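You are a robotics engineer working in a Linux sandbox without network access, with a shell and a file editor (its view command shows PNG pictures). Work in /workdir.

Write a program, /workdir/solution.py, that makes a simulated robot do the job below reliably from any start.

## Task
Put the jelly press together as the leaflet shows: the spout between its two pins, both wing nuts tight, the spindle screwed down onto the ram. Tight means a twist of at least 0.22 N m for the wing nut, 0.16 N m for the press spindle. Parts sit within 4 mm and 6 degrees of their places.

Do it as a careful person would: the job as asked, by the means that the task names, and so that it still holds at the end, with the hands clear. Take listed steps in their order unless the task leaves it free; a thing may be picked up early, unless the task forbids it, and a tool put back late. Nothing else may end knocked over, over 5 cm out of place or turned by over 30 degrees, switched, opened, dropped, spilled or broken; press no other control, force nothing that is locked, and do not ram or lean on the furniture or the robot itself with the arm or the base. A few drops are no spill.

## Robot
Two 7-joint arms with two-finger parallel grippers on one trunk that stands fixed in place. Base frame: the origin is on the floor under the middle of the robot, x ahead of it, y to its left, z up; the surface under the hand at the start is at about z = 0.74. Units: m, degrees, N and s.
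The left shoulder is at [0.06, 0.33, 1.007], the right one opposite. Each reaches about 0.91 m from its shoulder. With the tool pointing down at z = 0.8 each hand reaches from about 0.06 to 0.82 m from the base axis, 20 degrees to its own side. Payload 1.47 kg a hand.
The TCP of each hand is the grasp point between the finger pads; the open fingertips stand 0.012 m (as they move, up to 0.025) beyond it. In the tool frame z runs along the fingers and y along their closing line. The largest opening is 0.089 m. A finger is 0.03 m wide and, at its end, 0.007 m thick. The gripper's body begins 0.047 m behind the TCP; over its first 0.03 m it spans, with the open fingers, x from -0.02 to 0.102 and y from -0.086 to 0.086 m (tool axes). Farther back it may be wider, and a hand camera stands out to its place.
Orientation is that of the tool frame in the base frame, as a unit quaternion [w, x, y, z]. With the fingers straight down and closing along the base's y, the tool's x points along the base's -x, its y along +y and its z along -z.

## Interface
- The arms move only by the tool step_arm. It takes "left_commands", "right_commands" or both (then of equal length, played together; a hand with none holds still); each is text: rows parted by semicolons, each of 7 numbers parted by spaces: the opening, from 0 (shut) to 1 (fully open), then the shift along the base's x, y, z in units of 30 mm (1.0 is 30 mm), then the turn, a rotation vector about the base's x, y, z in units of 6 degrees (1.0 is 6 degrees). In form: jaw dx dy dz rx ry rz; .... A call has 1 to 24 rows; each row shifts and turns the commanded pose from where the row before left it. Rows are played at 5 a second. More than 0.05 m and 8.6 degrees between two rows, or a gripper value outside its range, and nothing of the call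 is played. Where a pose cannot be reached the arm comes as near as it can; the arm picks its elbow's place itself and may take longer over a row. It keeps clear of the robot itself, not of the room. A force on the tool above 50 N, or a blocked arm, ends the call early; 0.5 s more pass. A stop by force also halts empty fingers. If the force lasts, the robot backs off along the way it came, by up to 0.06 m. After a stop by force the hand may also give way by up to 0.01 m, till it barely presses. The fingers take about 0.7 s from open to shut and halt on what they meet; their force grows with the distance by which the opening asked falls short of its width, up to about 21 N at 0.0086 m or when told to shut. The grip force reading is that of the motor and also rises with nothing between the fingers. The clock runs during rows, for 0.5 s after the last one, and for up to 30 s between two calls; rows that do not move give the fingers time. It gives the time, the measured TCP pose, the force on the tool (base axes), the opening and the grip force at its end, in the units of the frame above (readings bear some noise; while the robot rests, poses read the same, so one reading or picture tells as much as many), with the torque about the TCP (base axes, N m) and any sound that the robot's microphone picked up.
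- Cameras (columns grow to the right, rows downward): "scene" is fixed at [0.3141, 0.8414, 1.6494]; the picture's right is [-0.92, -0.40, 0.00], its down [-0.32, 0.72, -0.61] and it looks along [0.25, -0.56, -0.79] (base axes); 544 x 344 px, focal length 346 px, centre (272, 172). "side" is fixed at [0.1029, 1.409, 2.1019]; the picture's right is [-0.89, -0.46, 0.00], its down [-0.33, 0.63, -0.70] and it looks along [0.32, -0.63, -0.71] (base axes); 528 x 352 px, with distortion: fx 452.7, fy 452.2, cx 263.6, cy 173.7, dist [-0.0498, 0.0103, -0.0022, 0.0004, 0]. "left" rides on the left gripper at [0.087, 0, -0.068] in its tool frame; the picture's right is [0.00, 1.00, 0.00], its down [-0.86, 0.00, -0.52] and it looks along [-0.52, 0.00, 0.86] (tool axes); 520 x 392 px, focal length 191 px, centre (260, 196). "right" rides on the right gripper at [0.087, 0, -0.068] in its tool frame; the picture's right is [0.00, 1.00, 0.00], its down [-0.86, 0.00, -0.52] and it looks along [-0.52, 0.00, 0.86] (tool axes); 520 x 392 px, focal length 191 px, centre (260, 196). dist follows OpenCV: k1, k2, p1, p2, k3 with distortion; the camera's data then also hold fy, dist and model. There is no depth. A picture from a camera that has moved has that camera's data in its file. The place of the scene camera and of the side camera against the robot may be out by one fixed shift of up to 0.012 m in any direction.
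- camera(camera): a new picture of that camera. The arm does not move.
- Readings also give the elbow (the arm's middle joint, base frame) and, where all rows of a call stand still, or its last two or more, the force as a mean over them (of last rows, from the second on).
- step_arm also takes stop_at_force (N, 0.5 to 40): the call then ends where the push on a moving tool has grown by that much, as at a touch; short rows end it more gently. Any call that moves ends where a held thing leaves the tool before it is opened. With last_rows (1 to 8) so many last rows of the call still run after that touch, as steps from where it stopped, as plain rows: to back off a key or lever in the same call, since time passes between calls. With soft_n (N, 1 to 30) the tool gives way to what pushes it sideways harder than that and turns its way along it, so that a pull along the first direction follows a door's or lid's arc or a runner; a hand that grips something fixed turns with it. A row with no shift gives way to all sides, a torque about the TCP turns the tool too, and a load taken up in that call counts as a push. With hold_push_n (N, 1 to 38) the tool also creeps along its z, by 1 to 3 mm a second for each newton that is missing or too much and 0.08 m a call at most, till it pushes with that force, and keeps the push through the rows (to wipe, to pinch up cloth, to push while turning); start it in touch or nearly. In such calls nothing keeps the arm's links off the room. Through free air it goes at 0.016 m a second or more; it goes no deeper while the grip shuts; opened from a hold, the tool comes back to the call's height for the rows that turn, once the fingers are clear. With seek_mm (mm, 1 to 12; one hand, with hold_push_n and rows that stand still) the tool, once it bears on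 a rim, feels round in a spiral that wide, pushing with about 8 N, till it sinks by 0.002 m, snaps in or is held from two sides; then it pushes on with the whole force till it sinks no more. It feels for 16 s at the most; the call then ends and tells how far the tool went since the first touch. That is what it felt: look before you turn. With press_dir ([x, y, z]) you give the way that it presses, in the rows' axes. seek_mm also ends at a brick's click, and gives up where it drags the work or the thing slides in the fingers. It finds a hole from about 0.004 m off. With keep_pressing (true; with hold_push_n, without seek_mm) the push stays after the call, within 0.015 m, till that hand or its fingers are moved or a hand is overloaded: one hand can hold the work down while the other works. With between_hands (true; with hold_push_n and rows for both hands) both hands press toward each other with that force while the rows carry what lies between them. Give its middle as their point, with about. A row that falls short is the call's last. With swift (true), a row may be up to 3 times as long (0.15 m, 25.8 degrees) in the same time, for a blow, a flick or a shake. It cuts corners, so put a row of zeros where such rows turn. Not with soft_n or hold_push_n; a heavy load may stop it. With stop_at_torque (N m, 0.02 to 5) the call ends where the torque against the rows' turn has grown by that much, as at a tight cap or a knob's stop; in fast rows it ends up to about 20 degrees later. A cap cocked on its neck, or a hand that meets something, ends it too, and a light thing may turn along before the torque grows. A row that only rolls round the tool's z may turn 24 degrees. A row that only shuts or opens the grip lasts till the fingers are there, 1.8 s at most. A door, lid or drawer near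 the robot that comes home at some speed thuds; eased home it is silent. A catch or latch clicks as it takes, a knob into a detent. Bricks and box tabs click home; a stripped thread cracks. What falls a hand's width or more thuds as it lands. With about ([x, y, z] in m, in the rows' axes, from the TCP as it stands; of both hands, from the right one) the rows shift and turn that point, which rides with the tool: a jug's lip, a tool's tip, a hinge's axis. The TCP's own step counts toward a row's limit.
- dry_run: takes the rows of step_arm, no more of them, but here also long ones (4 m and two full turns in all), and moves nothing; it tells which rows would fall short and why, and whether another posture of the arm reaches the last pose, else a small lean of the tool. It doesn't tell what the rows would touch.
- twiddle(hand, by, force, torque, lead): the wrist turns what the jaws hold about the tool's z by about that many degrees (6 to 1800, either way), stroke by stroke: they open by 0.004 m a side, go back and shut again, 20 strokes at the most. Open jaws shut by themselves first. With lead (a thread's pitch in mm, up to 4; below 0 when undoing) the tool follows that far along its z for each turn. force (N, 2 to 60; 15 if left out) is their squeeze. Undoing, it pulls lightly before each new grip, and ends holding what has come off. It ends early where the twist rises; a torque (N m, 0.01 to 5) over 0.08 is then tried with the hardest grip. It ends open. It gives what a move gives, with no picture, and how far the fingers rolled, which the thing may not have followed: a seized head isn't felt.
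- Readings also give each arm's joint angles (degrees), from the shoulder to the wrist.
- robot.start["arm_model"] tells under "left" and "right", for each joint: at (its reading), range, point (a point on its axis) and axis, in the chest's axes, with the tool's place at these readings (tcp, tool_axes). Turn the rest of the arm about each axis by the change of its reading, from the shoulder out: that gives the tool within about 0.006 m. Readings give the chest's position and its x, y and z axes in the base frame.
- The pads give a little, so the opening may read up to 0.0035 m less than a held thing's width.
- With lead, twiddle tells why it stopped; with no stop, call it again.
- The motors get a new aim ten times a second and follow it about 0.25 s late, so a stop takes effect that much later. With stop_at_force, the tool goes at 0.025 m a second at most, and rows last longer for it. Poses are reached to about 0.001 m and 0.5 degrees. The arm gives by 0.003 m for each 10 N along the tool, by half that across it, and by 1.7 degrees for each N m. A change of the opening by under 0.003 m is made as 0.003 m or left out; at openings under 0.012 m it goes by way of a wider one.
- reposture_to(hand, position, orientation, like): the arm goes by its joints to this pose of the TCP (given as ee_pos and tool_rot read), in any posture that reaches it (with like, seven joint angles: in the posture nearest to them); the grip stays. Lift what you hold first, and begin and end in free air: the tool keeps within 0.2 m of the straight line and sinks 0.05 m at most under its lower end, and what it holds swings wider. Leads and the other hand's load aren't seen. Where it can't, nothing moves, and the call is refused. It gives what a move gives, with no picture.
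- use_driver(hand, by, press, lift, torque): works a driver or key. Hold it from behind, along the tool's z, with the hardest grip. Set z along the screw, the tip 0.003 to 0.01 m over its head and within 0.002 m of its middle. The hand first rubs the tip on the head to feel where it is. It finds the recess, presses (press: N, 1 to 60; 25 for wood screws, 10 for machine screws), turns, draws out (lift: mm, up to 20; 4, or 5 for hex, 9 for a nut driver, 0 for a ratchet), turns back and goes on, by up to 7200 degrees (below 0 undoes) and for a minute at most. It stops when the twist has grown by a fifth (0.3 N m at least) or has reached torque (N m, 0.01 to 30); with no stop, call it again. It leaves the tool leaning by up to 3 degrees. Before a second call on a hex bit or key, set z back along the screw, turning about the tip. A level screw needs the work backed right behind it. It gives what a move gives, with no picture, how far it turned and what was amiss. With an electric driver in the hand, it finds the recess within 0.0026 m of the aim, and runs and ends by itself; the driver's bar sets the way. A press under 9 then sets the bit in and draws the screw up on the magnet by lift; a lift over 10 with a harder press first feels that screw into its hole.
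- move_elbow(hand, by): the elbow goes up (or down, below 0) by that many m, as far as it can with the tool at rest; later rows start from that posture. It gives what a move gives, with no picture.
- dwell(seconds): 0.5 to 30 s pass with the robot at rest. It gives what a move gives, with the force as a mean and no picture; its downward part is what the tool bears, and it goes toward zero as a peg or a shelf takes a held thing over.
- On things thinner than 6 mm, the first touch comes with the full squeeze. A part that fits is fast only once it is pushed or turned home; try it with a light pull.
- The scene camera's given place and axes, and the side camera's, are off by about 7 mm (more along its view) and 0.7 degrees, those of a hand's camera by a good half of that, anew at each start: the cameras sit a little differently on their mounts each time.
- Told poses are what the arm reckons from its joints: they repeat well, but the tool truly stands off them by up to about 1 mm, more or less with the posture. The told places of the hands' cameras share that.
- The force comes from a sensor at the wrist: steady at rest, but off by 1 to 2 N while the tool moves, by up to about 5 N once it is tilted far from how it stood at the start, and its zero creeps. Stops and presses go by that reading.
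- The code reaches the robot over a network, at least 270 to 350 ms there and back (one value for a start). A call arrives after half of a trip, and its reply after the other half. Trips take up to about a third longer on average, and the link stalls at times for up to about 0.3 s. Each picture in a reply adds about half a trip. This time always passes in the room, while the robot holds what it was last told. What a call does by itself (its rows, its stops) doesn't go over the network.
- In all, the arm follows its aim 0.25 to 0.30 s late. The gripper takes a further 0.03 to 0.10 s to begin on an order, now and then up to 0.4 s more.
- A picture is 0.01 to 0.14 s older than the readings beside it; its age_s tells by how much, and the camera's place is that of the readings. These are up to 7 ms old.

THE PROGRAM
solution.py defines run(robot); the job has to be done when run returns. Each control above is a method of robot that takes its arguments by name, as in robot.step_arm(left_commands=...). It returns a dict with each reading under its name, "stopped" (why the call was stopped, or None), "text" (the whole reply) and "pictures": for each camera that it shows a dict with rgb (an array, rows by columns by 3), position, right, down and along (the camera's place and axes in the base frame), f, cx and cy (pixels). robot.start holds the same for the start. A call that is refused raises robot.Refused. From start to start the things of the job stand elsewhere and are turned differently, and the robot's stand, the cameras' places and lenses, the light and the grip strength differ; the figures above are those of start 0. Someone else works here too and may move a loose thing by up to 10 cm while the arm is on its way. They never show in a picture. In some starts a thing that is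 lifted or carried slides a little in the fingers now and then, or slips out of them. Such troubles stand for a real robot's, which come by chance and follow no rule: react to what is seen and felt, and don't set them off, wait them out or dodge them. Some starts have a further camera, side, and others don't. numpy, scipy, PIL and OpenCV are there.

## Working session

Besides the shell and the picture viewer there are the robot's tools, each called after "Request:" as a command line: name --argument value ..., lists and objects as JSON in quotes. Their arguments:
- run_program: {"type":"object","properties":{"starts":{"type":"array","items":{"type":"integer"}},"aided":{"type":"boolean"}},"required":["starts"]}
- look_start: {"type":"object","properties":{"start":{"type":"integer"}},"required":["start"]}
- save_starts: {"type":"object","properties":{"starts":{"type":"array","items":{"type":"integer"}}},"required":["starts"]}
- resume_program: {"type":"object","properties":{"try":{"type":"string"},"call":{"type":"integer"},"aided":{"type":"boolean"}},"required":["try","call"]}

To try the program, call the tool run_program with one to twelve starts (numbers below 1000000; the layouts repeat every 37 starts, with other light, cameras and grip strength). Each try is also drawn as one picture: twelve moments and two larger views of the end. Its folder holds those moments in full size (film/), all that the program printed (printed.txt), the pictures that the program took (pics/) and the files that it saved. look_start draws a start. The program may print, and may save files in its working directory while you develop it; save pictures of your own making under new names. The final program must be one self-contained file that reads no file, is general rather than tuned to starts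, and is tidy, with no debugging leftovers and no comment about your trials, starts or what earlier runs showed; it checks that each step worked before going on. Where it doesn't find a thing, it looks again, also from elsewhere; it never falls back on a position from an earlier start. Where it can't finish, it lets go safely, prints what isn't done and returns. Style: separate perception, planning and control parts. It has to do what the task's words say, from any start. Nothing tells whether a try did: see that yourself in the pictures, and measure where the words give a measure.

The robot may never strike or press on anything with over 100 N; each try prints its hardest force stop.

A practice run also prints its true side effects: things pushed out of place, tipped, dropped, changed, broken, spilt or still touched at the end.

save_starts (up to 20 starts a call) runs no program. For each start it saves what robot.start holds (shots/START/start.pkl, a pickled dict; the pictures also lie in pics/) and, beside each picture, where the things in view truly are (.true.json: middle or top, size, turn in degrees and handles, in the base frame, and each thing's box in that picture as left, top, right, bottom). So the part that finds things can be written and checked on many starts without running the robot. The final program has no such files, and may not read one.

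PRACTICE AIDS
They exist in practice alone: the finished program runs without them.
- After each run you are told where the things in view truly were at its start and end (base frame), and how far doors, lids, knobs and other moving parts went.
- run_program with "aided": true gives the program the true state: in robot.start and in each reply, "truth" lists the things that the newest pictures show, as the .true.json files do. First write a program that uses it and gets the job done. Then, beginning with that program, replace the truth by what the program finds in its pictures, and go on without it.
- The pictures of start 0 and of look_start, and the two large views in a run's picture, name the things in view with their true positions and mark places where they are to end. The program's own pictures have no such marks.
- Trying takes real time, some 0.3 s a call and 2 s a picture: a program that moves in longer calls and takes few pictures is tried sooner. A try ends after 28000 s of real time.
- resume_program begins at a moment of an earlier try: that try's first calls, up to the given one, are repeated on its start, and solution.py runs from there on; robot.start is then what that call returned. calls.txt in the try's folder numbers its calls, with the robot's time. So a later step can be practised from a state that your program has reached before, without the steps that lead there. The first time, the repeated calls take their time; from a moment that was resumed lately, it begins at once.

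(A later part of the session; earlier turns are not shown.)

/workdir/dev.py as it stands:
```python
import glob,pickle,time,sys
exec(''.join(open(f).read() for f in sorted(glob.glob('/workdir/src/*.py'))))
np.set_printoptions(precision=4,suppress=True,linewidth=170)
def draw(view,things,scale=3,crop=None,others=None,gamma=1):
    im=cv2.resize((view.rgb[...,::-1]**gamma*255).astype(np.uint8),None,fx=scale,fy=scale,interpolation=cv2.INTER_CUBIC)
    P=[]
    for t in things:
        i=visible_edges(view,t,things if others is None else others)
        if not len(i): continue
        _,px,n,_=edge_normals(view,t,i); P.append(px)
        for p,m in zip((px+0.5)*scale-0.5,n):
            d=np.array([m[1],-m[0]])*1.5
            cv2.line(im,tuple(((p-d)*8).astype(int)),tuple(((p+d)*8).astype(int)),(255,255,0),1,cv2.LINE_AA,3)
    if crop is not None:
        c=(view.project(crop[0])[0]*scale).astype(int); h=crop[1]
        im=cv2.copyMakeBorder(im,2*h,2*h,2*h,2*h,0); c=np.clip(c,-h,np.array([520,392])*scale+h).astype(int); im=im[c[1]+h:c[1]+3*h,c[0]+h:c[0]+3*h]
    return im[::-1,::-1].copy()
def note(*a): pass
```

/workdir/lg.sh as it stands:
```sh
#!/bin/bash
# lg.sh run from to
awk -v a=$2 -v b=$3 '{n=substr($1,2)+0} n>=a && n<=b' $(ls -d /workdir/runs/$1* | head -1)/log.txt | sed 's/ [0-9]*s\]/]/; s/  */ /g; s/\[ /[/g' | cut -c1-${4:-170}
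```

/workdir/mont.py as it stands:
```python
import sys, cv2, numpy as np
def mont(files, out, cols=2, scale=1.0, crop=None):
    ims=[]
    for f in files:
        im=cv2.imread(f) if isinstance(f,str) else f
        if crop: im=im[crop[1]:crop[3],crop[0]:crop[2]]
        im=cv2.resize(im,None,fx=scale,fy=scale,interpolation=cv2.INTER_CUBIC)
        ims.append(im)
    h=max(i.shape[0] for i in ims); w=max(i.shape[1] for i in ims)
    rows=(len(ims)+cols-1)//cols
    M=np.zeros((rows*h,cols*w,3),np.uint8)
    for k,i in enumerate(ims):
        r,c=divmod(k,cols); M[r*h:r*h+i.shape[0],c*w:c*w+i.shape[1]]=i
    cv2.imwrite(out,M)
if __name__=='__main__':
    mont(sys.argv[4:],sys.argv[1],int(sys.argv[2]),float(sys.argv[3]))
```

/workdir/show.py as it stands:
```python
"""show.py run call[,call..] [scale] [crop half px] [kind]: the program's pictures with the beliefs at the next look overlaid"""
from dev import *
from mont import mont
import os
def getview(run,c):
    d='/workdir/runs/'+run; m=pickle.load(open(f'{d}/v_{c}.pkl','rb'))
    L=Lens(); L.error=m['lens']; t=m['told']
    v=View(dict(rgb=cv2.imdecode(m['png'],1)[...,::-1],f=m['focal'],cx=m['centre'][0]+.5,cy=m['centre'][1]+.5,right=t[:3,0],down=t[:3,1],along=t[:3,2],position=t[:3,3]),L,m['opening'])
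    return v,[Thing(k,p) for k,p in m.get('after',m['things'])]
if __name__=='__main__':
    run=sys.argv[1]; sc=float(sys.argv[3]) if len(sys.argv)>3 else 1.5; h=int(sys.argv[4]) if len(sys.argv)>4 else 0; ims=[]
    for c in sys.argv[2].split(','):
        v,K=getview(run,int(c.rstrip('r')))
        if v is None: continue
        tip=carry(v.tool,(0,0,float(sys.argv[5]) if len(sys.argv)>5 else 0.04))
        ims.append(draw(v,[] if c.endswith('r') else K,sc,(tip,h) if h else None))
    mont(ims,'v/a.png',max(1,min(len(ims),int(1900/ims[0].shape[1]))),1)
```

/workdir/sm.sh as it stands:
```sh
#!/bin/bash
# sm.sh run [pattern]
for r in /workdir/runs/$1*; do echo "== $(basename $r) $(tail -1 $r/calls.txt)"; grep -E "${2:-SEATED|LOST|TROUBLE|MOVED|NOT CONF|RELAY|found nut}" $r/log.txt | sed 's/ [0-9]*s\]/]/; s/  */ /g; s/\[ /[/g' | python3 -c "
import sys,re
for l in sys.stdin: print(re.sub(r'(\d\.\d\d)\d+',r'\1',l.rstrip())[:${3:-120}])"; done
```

View /workdir/runs/036_start229/film.png

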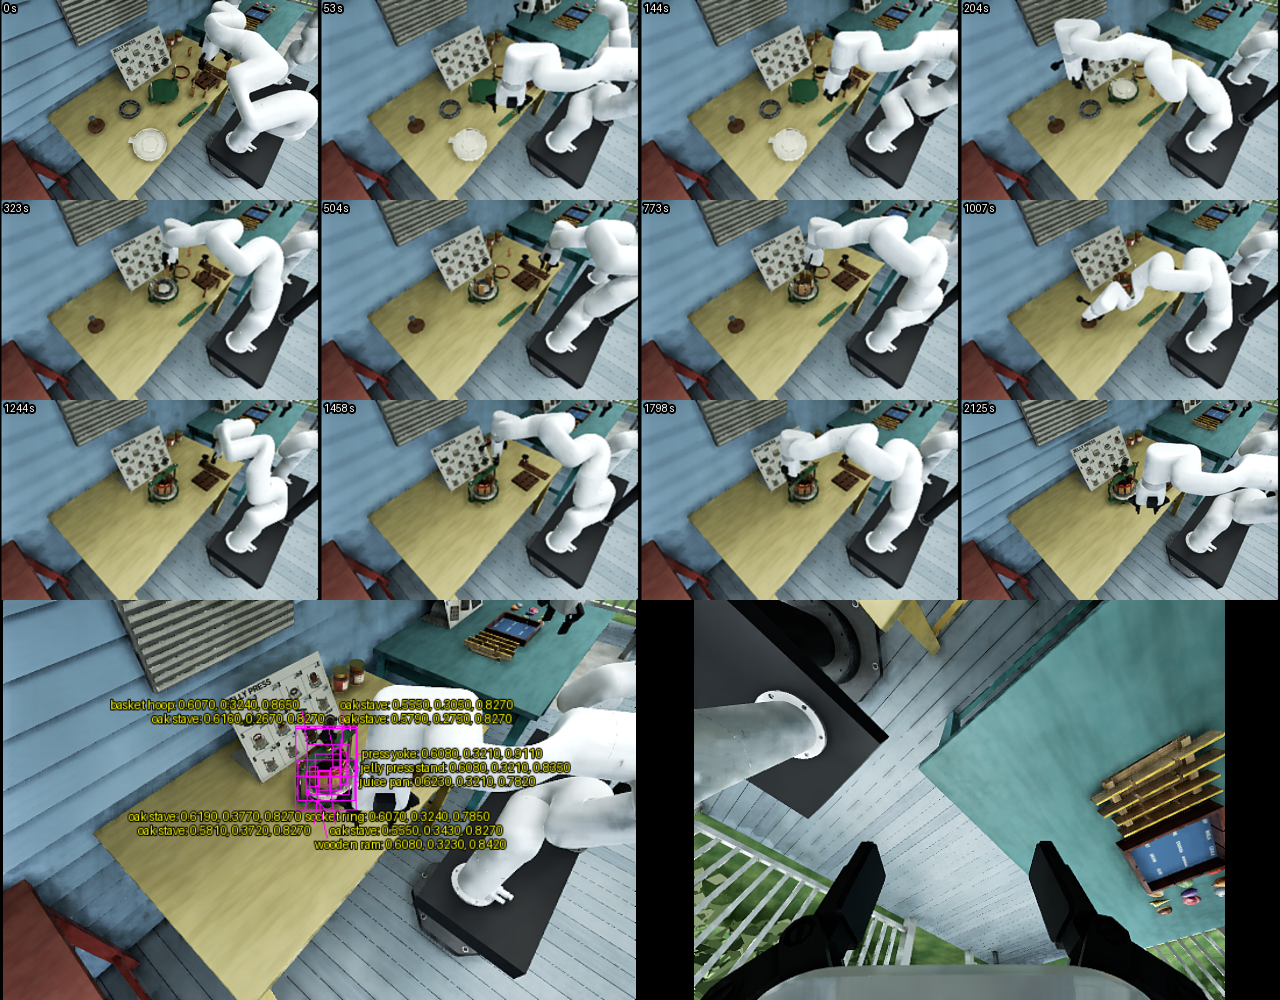

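```bash
cd /workdir; ./sm.sh 036_start229 "LOST|TIGHT|twist|RELAY|found|gone" 130 | tail -n +12 | awk '!/twist/ || ++n%3==0' | head -50; tail -1 runs/036_start229/log.txt | cut -c1-30
```

```text
[45] found washer [((0.77), ([0.46, -0.10, 0.75]), 0), ((0.36), ([0.50, -0.11 , 0.75]), 0)]
[45] found washer [((0.36), ([0.50, -0.11 , 0.75]), 0), ((0.01), ([0.51, -0.13, 0.75 ]), 0)]
[275] LOST the stave slipped out of the fingers
[284] found stave [((0.52), ([0.50, -0.20, 0.78]), 0)]
[297] LOST the stave slipped out of the fingers
[309] found stave [((0.57), ([0.49, -0.19, 0.78]), 0)]
[360] RELAY to [0.43 -0.23 0.74 ] 0.00
[432] RELAY to [0.61 0.64 0.74] 0.00
[489] LOST the washer slipped out of the fingers
[502] found washer [((0.71), ([0.57, 0.14, 0.74]), 0), ((0.15), ([0.50, 0.07, 0.76]), 91), ((0.04), ([0.55, 0.23, 0.74]), 0)]
[502] found washer [((0.15), ([0.50, 0.07, 0.76]), 91), ((0.05), ([0.63, 0.21, 0.74]), 0)]
[545] found washer [((0.59), ([0.50, -0.11 , 0.75]), 0)]
[586] found nut [((0.63), ([0.36 , -0.10, 0.75]), 0), ((0.59), ([0.41, -0.10, 0.75]), 0)]
[684] twist 0.00 22.80 52.00
[687] twist 0.06 24.00 39.78
[690] twist 0.60 25.20 28.86
[699] TIGHT nut True -0.17
[786] twist 0.10 24.00 -98.13
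[794] twist 0.03 23.10 66.85
[797] twist 0.01 23.10 54.70
[806] TIGHT nut True -0.17
[872] twist 0.20 48.30 56.58
[875] twist 0.28 48.30 44.68
[881] TIGHT spindle True 0.10
[882 118s]    . l 18x[-308.1  
```

```bash
cd /workdir && n=$(grep -n "LOST the ram was" runs/036_start222/log.txt | head -1 | sed 's/.*\[\([0-9]*\) .*/\1/'); ./lg.sh 036_start222 $((n-9)) $((n+10)) 200 | grep -v relaxed | head -32
```

```text
[368] confirm hoop 0.360 [0.165 -0.117 -0.029] 0.510 [0.45 -0.217 -0.801] [-0.149 -0.313 0.035]
[368] SEATED hoop True [-0.531 -0.132 -0.813] [-0.085 0.336 0.035]
[368] CHECKPOINT hoop
[368] CHECKPOINT ram
[368] TAKE left ram [0.853 0.636 0.788] tilt 0 lean 35 width 0.031 opening 0.053
[369] . l 18x[152.8 492.2 0. 0.7 -35.7 23.2] p [846.2 632.4 919.3] F [0.5, -0.1, 0.1] T [-0.02, 0.06, 0.02] w52.8 g0 
[370] confirm ram 0.600 [-0.105 0.223 0. ] 0.600 [-0.453 0.455 0. ] [0. 0. 0.]
[371] . l 6x[2.2 2.1 -44.6 0.1 0.1 0.1] p [847.9 634.9 874.7] F [0.5, 0.0, 0.1] T [-0.02, 0.07, 0.02] w52.8 g0 
[372] confirm ram 0.560 [-0.01 0.054 0. ] 0.560 [-0.137 0.193 0. ] [0. 0. 0.]
[373] . l 3x[-0.4 -0.1 -3.7 0.1 -0.3 0.1] p [847.4 635. 871.4] F [0.6, -0.1, 0.0] T [-0.01, 0.05, 0.03] w52.8 g0 
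[374] . l 10x[0.1 -0.2 -36.2 0.1 0.1 -0.4] {'stop_at_force': 6} p [847.6 635.1 834.7] F [0.7, -0.1, 0.1] T [-0.01, 0.08, 0.03] w52.8 g0 
[375] . l 3x[0. 0. 0. 0. 0. 0.] p [847.5 634.7 834.8] F [0.7, 0.0, -0.1] T [-0.02, 0.07, 0.02] w0.0 g16 
[376] . l 3x[0. 0. 0. 0. 0. 0.] p [848. 635.9 834.8] F [0.5, 0.0, 0.1] T [-0.01, 0.05, 0.02] w52.8 g0 
[377] . l 7x[0. 0. 39.8 0. 0. 0. ] p [847.2 635.4 874.8] F [0.6, 0.1, 0.1] T [-0.06, 0.06, 0.01] w52.8 g0 
[377] LOST the ram was not gripped well
[378] . l 16x[-157.2 -51.5 105.6 -22.2 30.5 42.5] p [689.9 584.1 980.9] F [0.6, -0.1, -0.2] T [0.0, 0.08, -0.02] w88.8 g0 
[380] . l 16x[-0.5 1.4 -1.2 0.3 0.4 94.9] p [688.9 585.5 979.8] F [0.7, -0.1, 0.0] T [0.03, 0.1, -0.01] w88.8 g0 
[382] . l 22x[7. -18.7 0.3 0.1 -0.7 -155.7] p [697.9 566. 980.4] F [0.4, 0.4, -0.2] T [-0.07, 0.07, -0.01] w88.8 g0 
[383] . l 10x[1. -6.2 -0.3 0. 0.2 -59.3] p [698.4 559.8 979.7] F [0.4, 0.0, -0.1] T [-0.01, 0.06, -0.02] w88.8 g0 
[384] found ram [((0.28), ([0.92 , 0.617, 0.799]), 16), ((0.16), ([0.913, 0.637, 0.774]), 108)]
[384] CHECKPOINT ram
[384] LOST there is no way to move the ram
[385] . l 4x[10.5 -29. 0.1 0.1 -0.1 -0.2] p [709.2 530.4 979.8] F [0.4, 0.0, -0.2] T [-0.03, 0.06, -0.02] w88.8 g0 
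[387] . l 19x[-7.7 23.3 -0. 0.3 0. 120.1] p [702. 554.6 979.4] F [0.5, 0.1, -0.2] T [-0.03, 0.07, -0.03] w88.8 g0 
```

```bash
cd /workdir && grep -n "LOST" runs/036_start255/log.txt; n=$(grep "LOST" runs/036_start255/log.txt | head -1 | sed 's/\[\([0-9]*\) .*/\1/'); ./lg.sh 036_start255 $((n-24)) $((n+1)) 190 | grep -v relaxed | head -60
```

```text
535:[371 96s] LOST something is in the way of the stave
[347] recheck stand 0.300 0.330 [0.162 -0.344 0. ]
[347] recheck yoke 0.600 0.600 [-0.022 0.174 0. ]
[347] recheck ring 0.360 0.410 [-1.411 0.359 0.992]
[347] recheck pan 0.380 0.480 [-0.62 1.077 0.284]
[347] recheck stave 0.420 0.470 [-0.633 -0.06 -0.094]
[347] recheck stave 0.400 0.550 [-0.943 -0.335 0.131]
[347] recheck stave 0.390 0.490 [-0.884 1.015 -0.095]
[347] recheck stave 0.330 0.390 [-0.426 3.068 0.055]
[347] recheck stave 0.380 0.510 [-0.248 0.781 -0.088]
[347] recheck stave 0.490 0.560 [-0.597 0.216 0.134]
[347] found stave [((0.56), ([0.412, 0.259, 0.788]), 0)]
[347] CHECKPOINT stave
[348] . l 22x[-120.4 272. 99.3 -0.1 -0.2 -110. ] p [301.4 549.4 1080.5] F [0.6, 0.3, -0.3] T [-0.02, 0.1, -0.03] w88.9 g0 
[348] TAKE right stave [0.542 0.093 0.828] tilt 0 lean 0 width 0.012 opening 0.034
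[349] . r 22x[233.5 637. 0. -0.1 -0.1 93.4] p [535. 88.3 1080.8] F [0.2, 0.0, -0.2] T [0.0, 0.02, 0.01] w33.9 g0 
[350] confirm stave 0.340 [-0.049 -0.104 0. ] 0.400 [0.628 0.02 -0.014] [0. 0. -4.908]
[351] . r 12x[7.6 5.2 -168.8 -0.1 -0.1 -5.2] p [542.6 92.9 911.7] F [0.1, 0.1, -0.1] T [-0.02, 0.0, 0.01] w33.9 g0 
[352] confirm stave 0.300 [0.01 0.04 -0. ] 0.330 [1.697 -1.331 -0.084] [0. 0. 0.434]
[353] . r 3x[0.1 0.1 -3.8 0. -0. -0. ] p [542.7 93.1 907.8] F [0.3, 0.2, 0.0] T [-0.03, 0.03, 0.01] w33.9 g0 
[354] . r 12x[0. -0.1 -47.8 0. 0.1 0. ] {'stop_at_force': 6} p [542.7 93.1 860.2] F [0.2, 0.2, -0.3] T [-0.03, 0.03, 0.01] w33.9 g0 
[355] . r 3x[0. 0. 0. 0. 0. 0.] p [539.6 96. 860.4] F [-2.1, 2.0, 0.2] T [0.1, 0.17, 0.7] w13.3 g28 
[356] . r 9x[0. 0. 30. 0. 0. 0.] {'stop_at_force': 15} p [540.5 96.1 884.3] F [1.4, 6.3, -8.2] T [0.23, 0.13, 0.73] w13.6 g28 
[357] inhand stave 0.420 0.430 [0. -0. -0.] [-0. 0. -0.] 
[358] . r 8x[-1.2 -4. 96. -0.2 -0.3 12.2] p [542. 88.3 986. ] F [0.2, 0.0, -4.9] T [-0.24, 0.08, 0.01] w12.3 g28 
[359] inhand stave 0.440 0.450 [-0. 0. -0.] [0. -0. -0.] 
[359] confirm ring 0.060 [0.001 -0.013 0. ] 0.060 [0.434 -1.215 -0.025] [0. 0. -0.265]
[359] off [4.796 -2.675 125.483] [-0.372 -0.75 -1.566]
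[360] . r 3x[-2.3 3.6 0. 0.7 0.5 1.6] p [539.2 92.4 985.6] F [0.3, 0.1, -5.1] T [-0.25, 0.1, 0.01] w12.3 g28 
[361] . r 21x[0.5 -0.5 -91. -0.3 0.4 -0. ] {'stop_at_force': 4} p [539.1 93.7 934.5] F [0.4, 0.0, -0.3] T [-0.01, 0.07, 0.0] w11.9 g28 stopped in row 13 (right hand): the force on the tool c
[362] . r 3x[0. 0. 15. 0. 0. 0.] p [539.1 92.8 948.9] F [0.3, 0.1, -0.3] T [-0.02, 0.04, 0.0] w11.9 g28 
[363] inhand stave 0.500 0.520 [0. -0. -0.] [-0. -0. -0.] 
[363] confirm ring 0.190 [0.106 -0.004 0. ] 0.190 [0.258 0.048 0.087] [0. 0. -0.547]
[363] off [-0.954 1.127 88.404] [0.356 0.39 0.237]
[364] . r 3x[0.1 -0.7 0. -0.5 -0.2 -0.2] p [539.7 92.2 948.9] F [0.4, -0.1, -0.4] T [0.0, 0.06, 0.01] w11.9 g27 
[365] . r 13x[-0.5 -0.1 -54.4 0.3 -0.1 0.3] {'stop_at_force': 4} p [539.4 92.5 919.6] F [0.4, 0.1, -0.3] T [-0.02, 0.05, 0.02] w11.9 g28 stopped in row 8 (right hand): the force on the tool 
[366] . r 3x[0. 0. 15. 0. 0. 0.] p [539.7 92. 935.2] F [0.1, 0.1, -0.3] T [-0.03, 0.01, 0.01] w11.9 g28 
[367] inhand stave 0.550 0.540 [0. -0. 0.] [0. 0. 0.] 
[367] confirm ring 0.190 [-0.061 0.09 0. ] 0.200 [-0.356 -0.406 0.333] [0. 0. 0.91]
[367] off [0.652 0.516 74.427] [0.166 -0.091 0.224]
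[368] . r 3x[-0.6 0. 0. -0.1 0.2 -0.2] p [539.8 92. 935. ] F [0.1, 0.0, -0.3] T [-0.01, 0.01, 0.01] w11.9 g28 
[369] . r 11x[-0.7 0. -40.2 0.3 -0.1 0.4] {'stop_at_force': 4} p [538.4 92.5 919.4] F [0.3, 0.1, -0.4] T [-0.03, 0.03, 0.01] w11.9 g28 stopped in row 6 (right hand): the force on the tool ch
[370] . r 3x[0. 0. 15. 0. 0. 0.] p [538.2 92.1 934.4] F [0.1, 0.0, -0.4] T [-0.01, 0.02, 0.01] w11.9 g28 
[371] inhand stave 0.510 0.530 [0. 0. 0.] [-0. 0. 0.] 
[371] confirm ring 0.210 [0.007 0.07 0. ] 0.210 [0.28 -0.296 -0.034] [0. 0. 1.399]
[371] off [-0.315 -0.482 74. ] [-0.049 -0.044 -0.108]
[371] LOST something is in the way of the stave
[372] . r 6x[0.8 3.8 45.7 0.1 0. -12.2] p [539.3 95.4 980.6] F [0.3, 0.3, -0.5] T [-0.05, 0.04, 0.01] w11.9 g27 
```

```bash
cd /workdir && cat > ctx.sh <<'EOF'
#!/bin/bash
# ctx.sh run pattern before after [nth] [width] [filter-out]
n=$(grep -E "$2" $(ls -d /workdir/runs/$1* | head -1)/log.txt | sed -n "${5:-1}p" | sed 's/\[\([0-9]*\) .*/\1/')
/workdir/lg.sh $1 $((n-$3)) $((n+$4)) 400 | grep -vE "relaxed|CHECKP${7:+|$7}" | sed "s/{'stop_at_force': \([0-9]*\)}/s\1/; s/stopped in row \([0-9]*\).*/STOP\1/; s/, / /g" | python3 -c "
import sys,re
for l in sys.stdin: print(re.sub(r'(\d\.\d\d)\d+',r'\1',l.rstrip()).replace('-0. ','0 ').replace('0. ','0 ')[:${6:-125}])"
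EOF
chmod +x ctx.sh; for k in pan ring ram yoke hoop spindle; do echo -n "$k "; grep -h -A14 "TAKE [a-z]* $k" runs/036*/log.txt | grep "force': 15" | sed 's/.*F \[\([^]]*\)\].*/\1/' | awk '{printf "%s ",$3}'; echo; done; ./ctx.sh 036_start223 "LOST the washer does" 108 -92;  ./sm.sh 036_start223 "LEFT" | tail -27 | awk '{printf "%s ",$3}'
```

```text
pan -3.5 -3.6 -4.0 -3.3 -3.8 -3.9 
ring -2.8 -3.0 -3.6 -2.6 -3.3 -3.5 
ram -1.8 -2.1 -2.3 -1.7 -2.7 -2.1 
yoke -4.6 -4.5 -4.5 -4.2 
hoop -0.9 -1.7 -1.7 -1.5 -1.2 -1.5 -1.1 
spindle -1.4 
[564] inhand washer 0.00 0.01 [0 0 0.] [0 0 0.]
[565] . r 21x[-160.3 -114.1 69.8 -0.1 0 120 ] p [484. -212.4 881.9] F [0.3 1.4 -0.7] T [-0.22 0.04 -0.01] w22.0 g28
[566] inhand washer 0.39 0.47 [0 0 -2.] [0 0 -0.] MOVED
[566] off [0.76 -1.81 118.06 ] [-0.24 0.02 -0.13]
[567] . r 3x[-1.1 -1.5 0 -0.1 0.2 0.1] p [482.7 -214.3 881.9] F [0.2 1.6 -0.9] T [-0.24 0.02 0.0] w22.0 g28
[568] . r 22x[0.2 0.4 -98. -0.1 0.1 0.2] s4 p [482.7 -213.9 783.7] F [0.0 1.5 -0.7] T [-0.24 -0.01 0.01] w22.0 g28
[569] inhand washer 0.36 0.44 [0 0 0.9] [0 0 -0.]
[569] off [0.19 0.03 18.64 ] [-0.10 0.04 0.29]
[570] . r 3x[0.2 -0.1 0 0 0.1 -0.3] p [482.7 -213.9 783.7] F [-0.1 1.4 -0.7] T [-0.21 -0.03 0.02] w22.0 g28
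[571] . r 5x[0.2 -0.1 -14.6 0 0 0.3] s4 p [482.9 -214.6 769.2] F [0.0 1.5 -0.8] T [-0.22 -0.02 0.02] w22.0 g28
[572] inhand washer 0.51 0.50 [0 0 -0.1] [0 0 -0.]
[572] off [-0.85 0.17 4.32] [-0.04 0.05 0.27]
[573] . r 3x[-0.2 0.8 -0.3 0 0.1 -0.3] s4 p [482.3 -213.6 768.1] F [0.2 1.3 -0.8] T [-0.2 0.03 0.0] w22.0 g28
[574] . r 7x[0 0 -7.2 0 0 0 ] s4 p [482.3 -213.6 765.8] F [-0.2 1.2 -0.4] T [-0.22 -0.04 0.0] w22.0 g28 STOP4
[574] LEFT 0.92
[575] . r 3x[0 0 0 0 0 0.] p [482.3 -213.5 765.8] F [-0.2 1.4 -0.6] T [-0.22 -0.04 0.0] w30.8 g0
[576] . r 4x[0 0 13.5 0 0 0 ] p [482.9 -213.9 778.6] F [0.1 1.5 -0.7] T [-0.23 0.0 0.01] w30.8 g0
[576] RELAY to [0.48 -0.21 0.74 ] 0.00
[577] . r 18x[0 0 281.3 0 0 0 ] p [482.8 -213.7 1060.7] F [0.2 1.3 -0.6] T [-0.21 0.02 0.02] w30.8 g0
[578] . r reposture_to {'position': [0.48 -0.21 1.06] 'orientation': [-0.00 0.49 0.86 -0.00] 'like': [15.45 -7.73 0.0 109.92 
[579] . r 14x[-182.6 -336.6 18.9 -0.1 -0.2 -70.1] p [300.1 -550.6 1079.6] F [0.0 1.5 -0.8] T [-0.22 0.0 0.01] w30.8 g0
[579] TAKE left washer [0.48 -0.21 0.74] tilt 0 lean 0 width 0.02 opening 0.04
[580] . l 22x[142.5 -687.1 0 -0.3 0 -95.7] p [442.4 -137.1 1079.8] F [1.2 0.6 -1.1] T [-0.12 0.18 0.0] w43.7 g0
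0.92 10.95 10.85 10.85 10.65 10.75 10.75 10.55 10.45 10.35 10.05 9.55 9.85 9.65 9.25 8.55 8.05 8.95 8.65 7.35 9.55 9.85 9.25 8.75 8.25 8.85 5.72 
```

```bash
cd /workdir && ./sm.sh 036_start238 "TAKE|LOST|off|SEATED" 110 | awk '/TAKE left yoke/{f=1} f' | head -40
```

```text
[486] TAKE left yoke [0.48 0.15 0.75] tilt 0 lean 0 width 0.03 opening 0.05
[498] off [1.62 -0.94 57.64 ] [-0.06 0.05 -0.51]
[501] off [0.29 -0.13 49.99] [-0.06 0.10 -0.35]
[504] off [0.16 0.46 33.59] [-0.09 0.11 0.00]
[578] LOST the yoke does not go in
[581] off [-1.02 -0.8 225.65] [0.12 -2.42 -0.21]
[584] off [-0.42 -0.26 45.78 ] [-0.06 -1.94 0.08]
[587] off [0.32 0.58 29.38] [0.36 -0.23 0.23]
[613] TAKE left yoke [0.48 0.15 0.75] tilt 0 lean 0 width 0.03 opening 0.05
[625] off [0.52 -0.20 58.20] [-0.00 0.09 0.09]
[628] off [-0.64 -0.14 49.07] [0.24 -0.22 -0.31]
[631] off [-0.2 -0.31 33.86] [-0.13 0.14 0.28]
[636] SEATED yoke True [-0.35 0.44 1.42] [0.11 0.39 -0.09]
[640] TAKE right washer [0.59 -0.24 0.75] tilt 0 lean 0 width 0.02 opening 0.04
[649] LOST the washer was not gripped well
[660] TAKE right washer [0.63 -0.23 0.75] tilt 0 lean 0 width 0.02 opening 0.04
[669] LOST the washer was not gripped well
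[818] TAKE right washer [0.58 -0.22 0.74] tilt 0 lean 10 width 0.02 opening 0.04
[830] off [-0.19 0.17 116.04] [-0.24 -0.19 -0.07]
[833] off [0.69 -0.47 19.91 ] [0.33 0.05 -0.08]
[836] off [-0.85 0.61 4.03] [-0.08 0.30 0.43]
[842] TAKE left washer [0.49 0.06 0.74] tilt 0 lean 0 width 0.02 opening 0.04
[853] off [0.24 0.04 42.83] [0.20 0.03 0.04]
[856] off [-0.44 0.4 33.68] [-0.14 0.40 0.32]
[859] off [-0.26 0.50 18.33] [-0.46 -0.00 0.24]
[864] SEATED washer True [-0.12 -0.99 -0.46] [1.25 -0.03 0.05]
[876] TAKE right washer [0.63 -0.25 0.75] tilt 29 lean 0 width 0.02 opening 0.04
[885] LOST the washer was not gripped well
[894] LOST there is no way to move the washer
[902] LOST there is no way to move the washer
[910] LOST there is no way to move the washer
[918] LOST there is no way to move the washer
[926] LOST there is no way to move the washer
[934] LOST there is no way to move the washer
[942] LOST there is no way to move the washer
[950] LOST there is no way to move the washer
[958] LOST there is no way to move the washer
[966] LOST there is no way to move the washer
[974] LOST there is no way to move the washer
[982] LOST there is no way to move the washer
```

```bash
cd /workdir && export OMP_NUM_THREADS=1; ./lg.sh 036_start238 498 512 400 | grep -v CHECK | sed "s/{'stop_at_force': \([0-9]*\)}/s\1/; s/stopped in row \([0-9]*\).*/STOP\1/; s/, / /g" | cut -c1-130; ./lg.sh 036_start238 505 578 | grep LEFT | awk '{printf "%.1f ",$3}'; python show.py 036_start238 504,631 1.8
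```

```text
[498] inhand yoke 0.790 0.810 [0. 0.1 -0.1] [0. -0. -0.1] 
[498] confirm stand 0.260 [0.245 0.19 0. ] 0.350 [0.772 1.451 -0.053] [0. 0. 0.731]
[498] off [1.626 -0.942 57.64 ] [-0.064 0.052 -0.518]
[499] . l 3x[0.9 1.7 0. -0.1 -0.1 0.5] p [665.1 149.3 983.6] F [0.2 0.4 -4.4] T [-0.04 0.04 -0.02] w36.0 g28 
[500] . l 4x[0.4 -0.2 -8.4 0.1 0. 0.1] s4 p [665.2 149.3 975.4] F [0.0 0.5 -4.4] T [-0.07 0.0 -0.02] w36.0 g28 
[501] inhand yoke 0.780 0.800 [0. 0. -0.] [0. 0. -0.] 
[501] confirm stand 0.330 [0.263 0.341 0. ] 0.350 [0.467 0.836 -0.069] [0. 0. 0.64]
[501] off [0.291 -0.138 49.995] [-0.068 0.103 -0.358]
[502] . l 3x[0.1 0.3 0. -0.1 -0.1 0.4] p [665.3 149.3 974.9] F [0.1 0.4 -4.2] T [-0.05 0.0 -0.02] w36.0 g28 
[503] . l 6x[0. 0.3 -15.5 -0. -0.1 -0.2] s4 p [665.9 149.6 958.9] F [0.5 0.5 -3.9] T [-0.07 0.07 -0.02] w36.0 g28 
[504] inhand yoke 0.780 0.790 [0. 0. -0.] [-0. 0. -0.] 
[504] confirm stand 0.300 [-0.005 -0.086 0. ] 0.290 [-0.047 0.001 0.013] [0. 0. 0.464]
[504] off [0.166 0.463 33.597] [-0.098 0.117 0.005]
[505] . l 3x[-0.5 0.2 0.4 -0.1 -0.1 -0. ] s4 p [665.9 149.7 959.7] F [0.3 0.2 -4.5] T [-0.02 0.05 -0.02] w36.0 g28 
[506] . l 24x[0. 0. -38.4 0. 0. 0. ] s4 p [665.5 149.5 955.1] F [0.4 0.3 -2.4] T [-0.09 0.05 -0.03] w36.0 g27 STOP6
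[506] LEFT 29.799
[507] . l 3x[0. 0. 2.5 0. 0. 0. ] p [665.3 149.5 957.6] F [0.1 0.6 -4.2] T [-0.09 0.02 -0.02] w36.0 g28 
[508] . l 3x[0.8 0.3 -0. -0.1 0.6 -0.1] p [666.4 150.4 957.2] F [0.3 0.5 -4.3] T [-0.06 0.04 -0.02] w36.0 g28 
[509] . l 24x[0. 0. -35.9 0. 0. 0. ] s4 p [666.6 149.8 954.9] F [0.5 -0.2 -2.0] T [-0.03 0.04 -0.02] w36.0 g28 STOP5
[509] LEFT 29.595
[510] . l 3x[0. 0. 2.5 0. 0. 0. ] p [666.3 150. 956.9] F [0.1 0.3 -4.3] T [-0.04 0.02 -0.01] w36.0 g28 
[511] . l 3x[-1.6 -0.2 0. 0.2 0. -0.1] p [664.2 149.7 957.5] F [0.3 0.1 -4.4] T [-0.02 0.04 -0.01] w36.0 g28 
[512] . l 24x[0. 0. -36.2 0. 0. 0. ] s4 p [664.5 149.8 955.1] F [0.2 0.0 -2.0] T [0.03 0.02 -0.02] w36.0 g28 STOP5
[512] LEFT 29.795
29.8 29.6 29.8 29.9 29.7 30.0 29.9 28.8 29.9 30.1 29.3 22.4 22.6 23.7 19.5 21.0 21.3 22.8 21.9 22.6 22.4 22.9 19.6 20.3 19.9 
```

View /workdir/v/a.png

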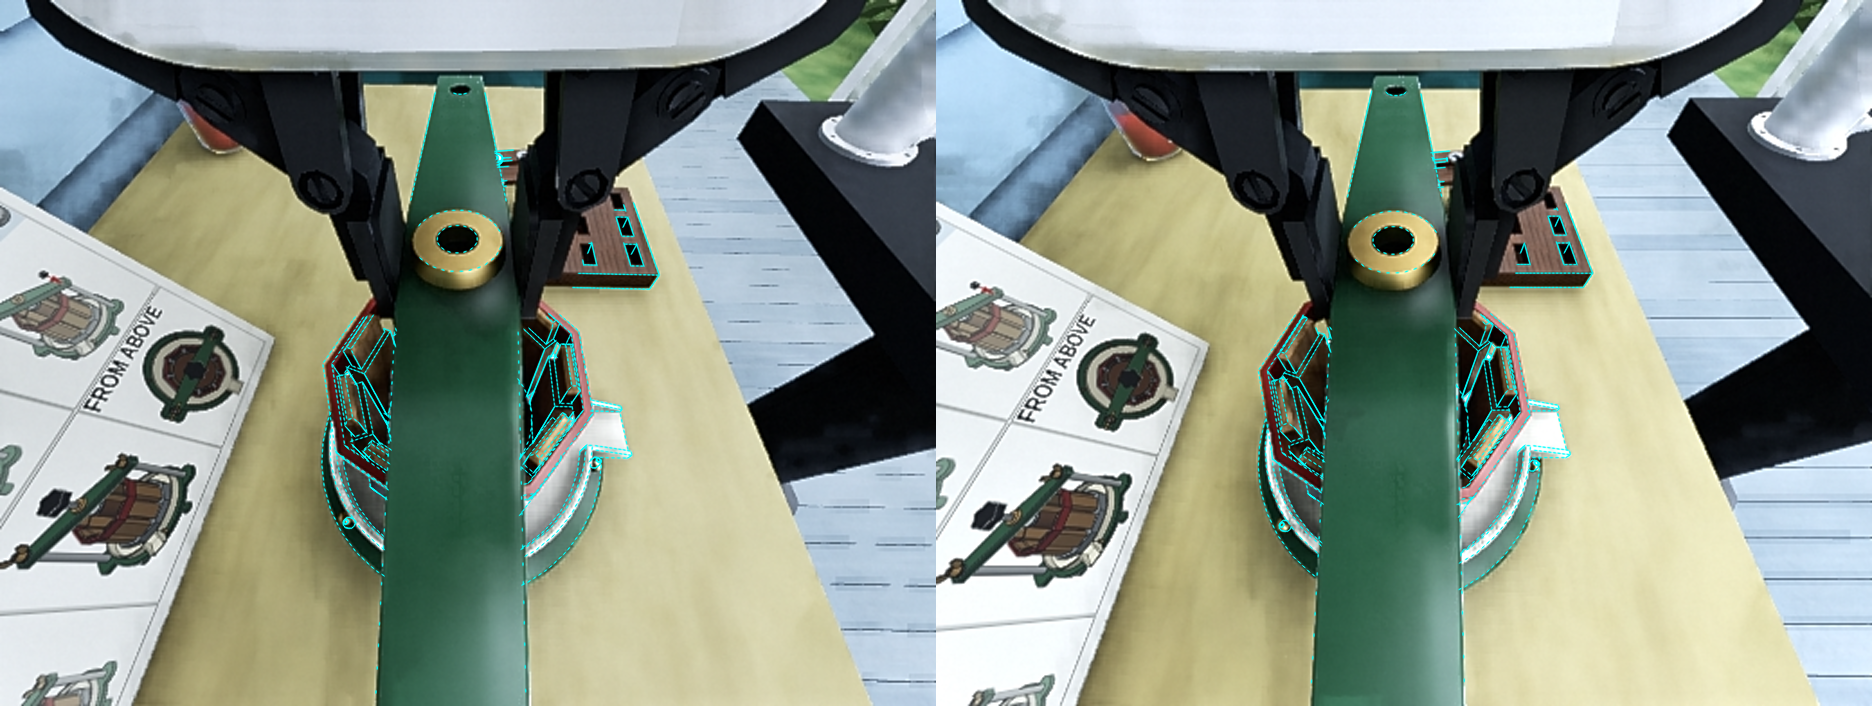

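```bash
cd /workdir && export OMP_NUM_THREADS=1; ./lg.sh 036_start223 581 600 400 | grep -E "inhand|confirm|off|LEFT" | cut -c1-130; ./lg.sh 036_start238 640 649 400 | sed "s/{'stop_at_force': \([0-9]*\)}/s\1/; s/stopped in row \([0-9]*\).*/STOP\1/; s/, / /g" | cut -c1-130; ls runs/036_start223/v_59*
```

```text
[582] confirm washer 0.490 [0.297 -0.355 0. ] 0.620 [1.451 -1.174 0. ] [0. 0. 0.]
[584] confirm washer 0.500 [0.189 0.079 0. ] 0.510 [0.342 0.131 0. ] [0. 0. 0.]
[589] inhand washer 0.550 0.570 [-0. 0. -0.1] [-0. -0. -0.] 
[592] inhand washer 0.490 0.650 [0. -0. -1.3] [0. 0. -0.] 
[592] confirm stand 0.300 [-0.033 0.064 0. ] 0.310 [-0.415 0.333 0.001] [0. 0. -0.033]
[592] off [-0.518 -0.69 42.131] [0.01 -0.003 0.19 ]
[595] inhand washer 0.650 0.650 [0. -0. 0.] [0. 0. -0.] 
[595] confirm stand 0.290 [-0.015 -0.053 0. ] 0.290 [-0.908 -0.15 0.044] [0. 0. -0.444]
[595] off [0.09 0.895 34.783] [0.032 -0.004 0.175]
[598] inhand washer 0.610 0.610 [0. -0. 0.1] [0. 0. 0.] 
[598] confirm stand 0.300 [-0.029 0.045 -0. ] 0.320 [-1.221 0.252 -0.096] [0. 0. -0.328]
[598] off [0.048 -0.147 17.555] [0.012 -0.012 0.161]
[600] LEFT 10.955
[640] . l reposture_to {'position': [0.3003 0.5502 1.0807] 'orientation': [0.001 0.906 -0.423 -0.003] 'like': [-42.35145558677192 
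[640] relaxed left [-40. -29. -2. 126. -1. 84. -92.]
[640] TAKE right washer [0.591 -0.246 0.758] tilt 0 lean 0 width 0.022 opening 0.044
[641] . r 15x[291.1 304.2 0. 0. 0.1 -65.1] p [590.6 -245. 1080.5] F [0.0 0.8 0.2] T [-0.12 -0.01 0.0] w43.6 g0 
[642] confirm washer 0.800 [0.425 0.431 -0. ] 0.820 [0.781 0.8 -0.029] [0. 0. 0.]
[643] . r 18x[0.7 -0.3 -285.6 -0.1 -0.1 -0.1] p [591.2 -245.7 794.7] F [-0.3 0.4 -0.3] T [-0.06 -0.06 0.01] w43.6 g0 
[644] confirm washer 0.530 [-0.529 -0.55 0.001] 0.670 [-1.326 -0.905 -0.632] [0. 0. 0.]
[645] . r 3x[-1.1 -0.5 -4.7 -0.1 -0.1 -0.1] p [590.6 -246.3 790.6] F [-0.1 0.6 0.0] T [-0.09 -0.04 0.0] w43.6 g0 
[646] . r 5x[-0.5 0.1 -10. -0. -0.1 -0.1] s6 p [589.9 -246.1 780.5] F [0.2 0.3 -0.1] T [-0.06 0.02 0.0] w43.6 g0 
[647] . r 3x[0. 0. 0. 0. 0. 0.] p [589.8 -246.1 780.5] F [0.1 0.3 -0.2] T [-0.04 0.0 0.01] w0.0 g22 
[648] . r 3x[0. 0. 0. 0. 0. 0.] p [589.9 -246.1 780.5] F [0.1 0.3 -0.2] T [-0.04 -0.01 0.0] w43.6 g0 
[649] . r 4x[0. 0. 13.4 0. 0. 0. ] p [589.6 -245.8 794. ] F [-0.4 0.4 0.0] T [-0.07 -0.09 0.0] w43.6 g0 
[649] LOST the washer was not gripped well
runs/036_start223/v_592.pkl
runs/036_start223/v_595.pkl
runs/036_start223/v_598.pkl
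```

```bash
cd /workdir; ls; wc -l src/*; cat build.sh devtail.py
```

```text
__pycache__
a.log
b.log
build.sh
ctx.sh
d1.pkl
d1.py
d2.pkl
d2.py
d3.py
d4.pkl
d4.py
d5.pkl
d5.py
d6.py
d7.py
d8.pkl
d8.py
data.py
dev.py
devtail.py
dims.py
dims2.py
e1.py
e2.py
e3.py
e4.py
e5.py
ed.py
ex.py
ex2.py
geo.py
kin.py
lg.sh
mont.py
nutnew0.pkl
nutnew1.pkl
nutref0.pkl
nutref1.pkl
off.py
pf.py
pics
pm.py
q.py
runs
shots
show.py
sm.sh
sol_a.py
solution.py
src
src_ctx2
src_ctx4
src_ctx5
src_ctx6
src_ctx8
start0
sv.sh
sv2.py
t1.py
t10.py
t11.py
t12.py
t13.py
t14.py
t15.py
t16.py
t17.py
t18.py
t19.py
t2.py
t20.py
t21.py
t22.py
t23.py
t24.py
t25.py
t26.pkl
t26.py
t27.py
t28.py
t29.py
t3.pkl
t3.py
t30.py
t31.py
t32.py
t4.pkl
t4.py
t5.py
t6.py
t7.pkl
t7.py
t8.py
t9.py
truth.py
v
why.py
   228 src/a_geometry.py
   165 src/b_parts.py
   341 src/c_fit.py
    74 src/d_map.py
   327 src/e_search.py
   152 src/e_world.py
   191 src/f_route.py
   315 src/g_grips.py
    65 src/g_views.py
   120 src/h_arm.py
   281 src/i_hands.py
   172 src/j_job.py
  2431 total
#!/bin/bash
# build.sh [run call] ; EXP=file adds an experiment
cd /workdir; cat src/*.py devtail.py > solution.py
if [ -n "$1" ]; then echo "RESUME=('$1',$2)" >> solution.py; else echo "RESUME=None" >> solution.py; fi
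[ -n "$EXP" ] && cat $EXP >> solution.py
python -m pyflakes solution.py 2>/dev/null | grep -v "redefinition\|imported but" | head; python -m py_compile solution.py


import os, pickle, time
np.set_printoptions(precision=3, suppress=True, linewidth=200)
_log = open("log.txt", "w"); _calls = [0]; _t0 = time.process_time()
def note(*a):
    _log.write("[%d %.0fs] " % (_calls[0], time.process_time() - _t0) + " ".join("%.3f" % x if isinstance(x, float) else str(x) for x in a).replace("np.float64", "").replace("array", "") + "\n"); _log.flush()

class Spy:
    def __init__(self, robot, start=None): self._r = robot; self.start = start or robot.start; self.Refused = robot.Refused
    def __getattr__(self, n):
        f = getattr(self._r, n)
        def g(**k):
            flush(); _calls[0] += 1
            try: r = f(**k)
            except Exception as e:
                note("   !", n, repr(e)[:300]); _calls[0] -= 1; raise
            if n != "camera":
                h = k.get("hand") or ("left" if "left_commands" in k else "right")
                o = {a: b for a, b in k.items() if "commands" not in a and a != "hand"}
                rows = np.array([x.split() for x in k.get(h + "_commands", "0 0 0 0 0 0 0").split(";")], float)
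                extra = [l for l in r["text"].split("\n") if "sound" in l.lower() or n != "step_arm" and ":" not in l]
                note("   .", h[0], n if n != "step_arm" else "%dx%s" % (len(rows), (rows.sum(0)[1:] * [30, 30, 30, 6, 6, 6]).round(1)), o or "", "p", (np.array(r[h + "_ee_pos"]) * 1e3).round(1), "F", r[h + "_contact_force"], "T", r[h + "_ft_torque"], "w%.1f g%.0f" % (r[h + "_grip_width"] * 1e3, r[h + "_grasp_force"]), r["stopped"] or "", extra or "")
                self.last = {a: b for a, b in r.items() if a != "pictures"}; self.last_call = _calls[0]
            if n == "camera": self.truth = r.get("truth")
            return r
        return g

def checkpoint(job, label):
    spy = job.arms["left"].robot
    st = dict(start={**{k: v for k, v in spy.start.items() if k != "pictures"}, **spy.last}, outline=job.world.outline, parked=set(job.parked),
              things=[(t.kind, t.pose, t.fitted, t.shape.solids if t.kind == "clutter" else None) for t in job.world.things],
              arms={h: (a.lens.error, a.jaw) for h, a in job.arms.items()}, bias={h: a.bias for h, a in job.arms.items()},
              held={h: (job.world.things.index(a.held), a.load.pose) for h, a in job.arms.items() if a.held})
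    pickle.dump(st, open("ck_%d.pkl" % _calls[0], "wb")); note("CHECKPOINT", label)

def restore(robot, run, call):
    st = pickle.load(open("/workdir/runs/%s/ck_%d.pkl" % (run, call), "rb")); _calls[0] = call
    spy = Spy(robot, st["start"]); spy.last = st["start"]
    job = Job(spy); job.world.outline = st["outline"]; job.parked = st["parked"]
    for k, p, f, s in st["things"]:
        t = Thing(k, p, Shape(s, 6 * MM) if s else None); t.fitted = f; job.world.things.append(t)
    for h, (e, j) in st["arms"].items(): job.arms[h].lens.error, job.arms[h].jaw = e, j
    for h, b in st.get("bias", {}).items(): job.arms[h].bias = b; job.arms[h].read(st["start"])
    for h, (i, p) in st.get("held", {}).items(): a = job.arms[h]; a.held = job.world.things[i]; a.load = Load(a.held.shape, p)
    return job

_look = Arm.look
_pending = []
def flush():
    for n, d, w in _pending:
        d["after"] = [(t.kind, t.pose) for t in w.things if t.kind != "clutter"]; pickle.dump(d, open("v_%d.pkl" % n, "wb"))
    _pending.clear()
def look(self):
    v = _look(self); w = self.dev_world
    tr = getattr(self.robot, "truth", None)
    if tr and self.held:
        t = self.held; tr = tr["things"] if isinstance(tr, dict) else tr
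        c = [x for x in tr if t.kind in x["name"].split()[-1]]
        if c:
            x = min(c, key=lambda x: norm(np.array(x["centre"]) - t.middle))
            note("      truth-belief(tool axes)", t.kind, ((np.array(x["centre"]) - t.middle) @ self.tool[:3, :3] / MM).round(1), "tilt", x["tilt"], round(tilt_of(t.pose) / DEG, 1))
    _pending.append((_calls[0], dict(hand=self.hand, opening=self.opening, lens=self.lens.error, told=v.told, focal=v.focal, centre=v.centre, png=cv2.imencode('.png', (v.rgb[..., ::-1] * 255).round().astype(np.uint8))[1],
                     things=[(t.kind, t.pose) for t in w.things if t.kind != "clutter"]), w))
    return v
Arm.look = look
_init = Job.__init__
def init(self, robot):
    _init(self, robot)
    for a in self.arms.values(): a.dev_world = self.world
Job.__init__ = init
def resumed(job):
    job.begin = lambda start: None
    print("undone:", job.work(None))
_run = run
def run(robot):
    try:
        import warnings; warnings.simplefilter("ignore")
        if "experiment" in globals(): return experiment(robot)
        if RESUME: return resumed(restore(robot, *RESUME))
        _run(Spy(robot))
    finally: flush()
```

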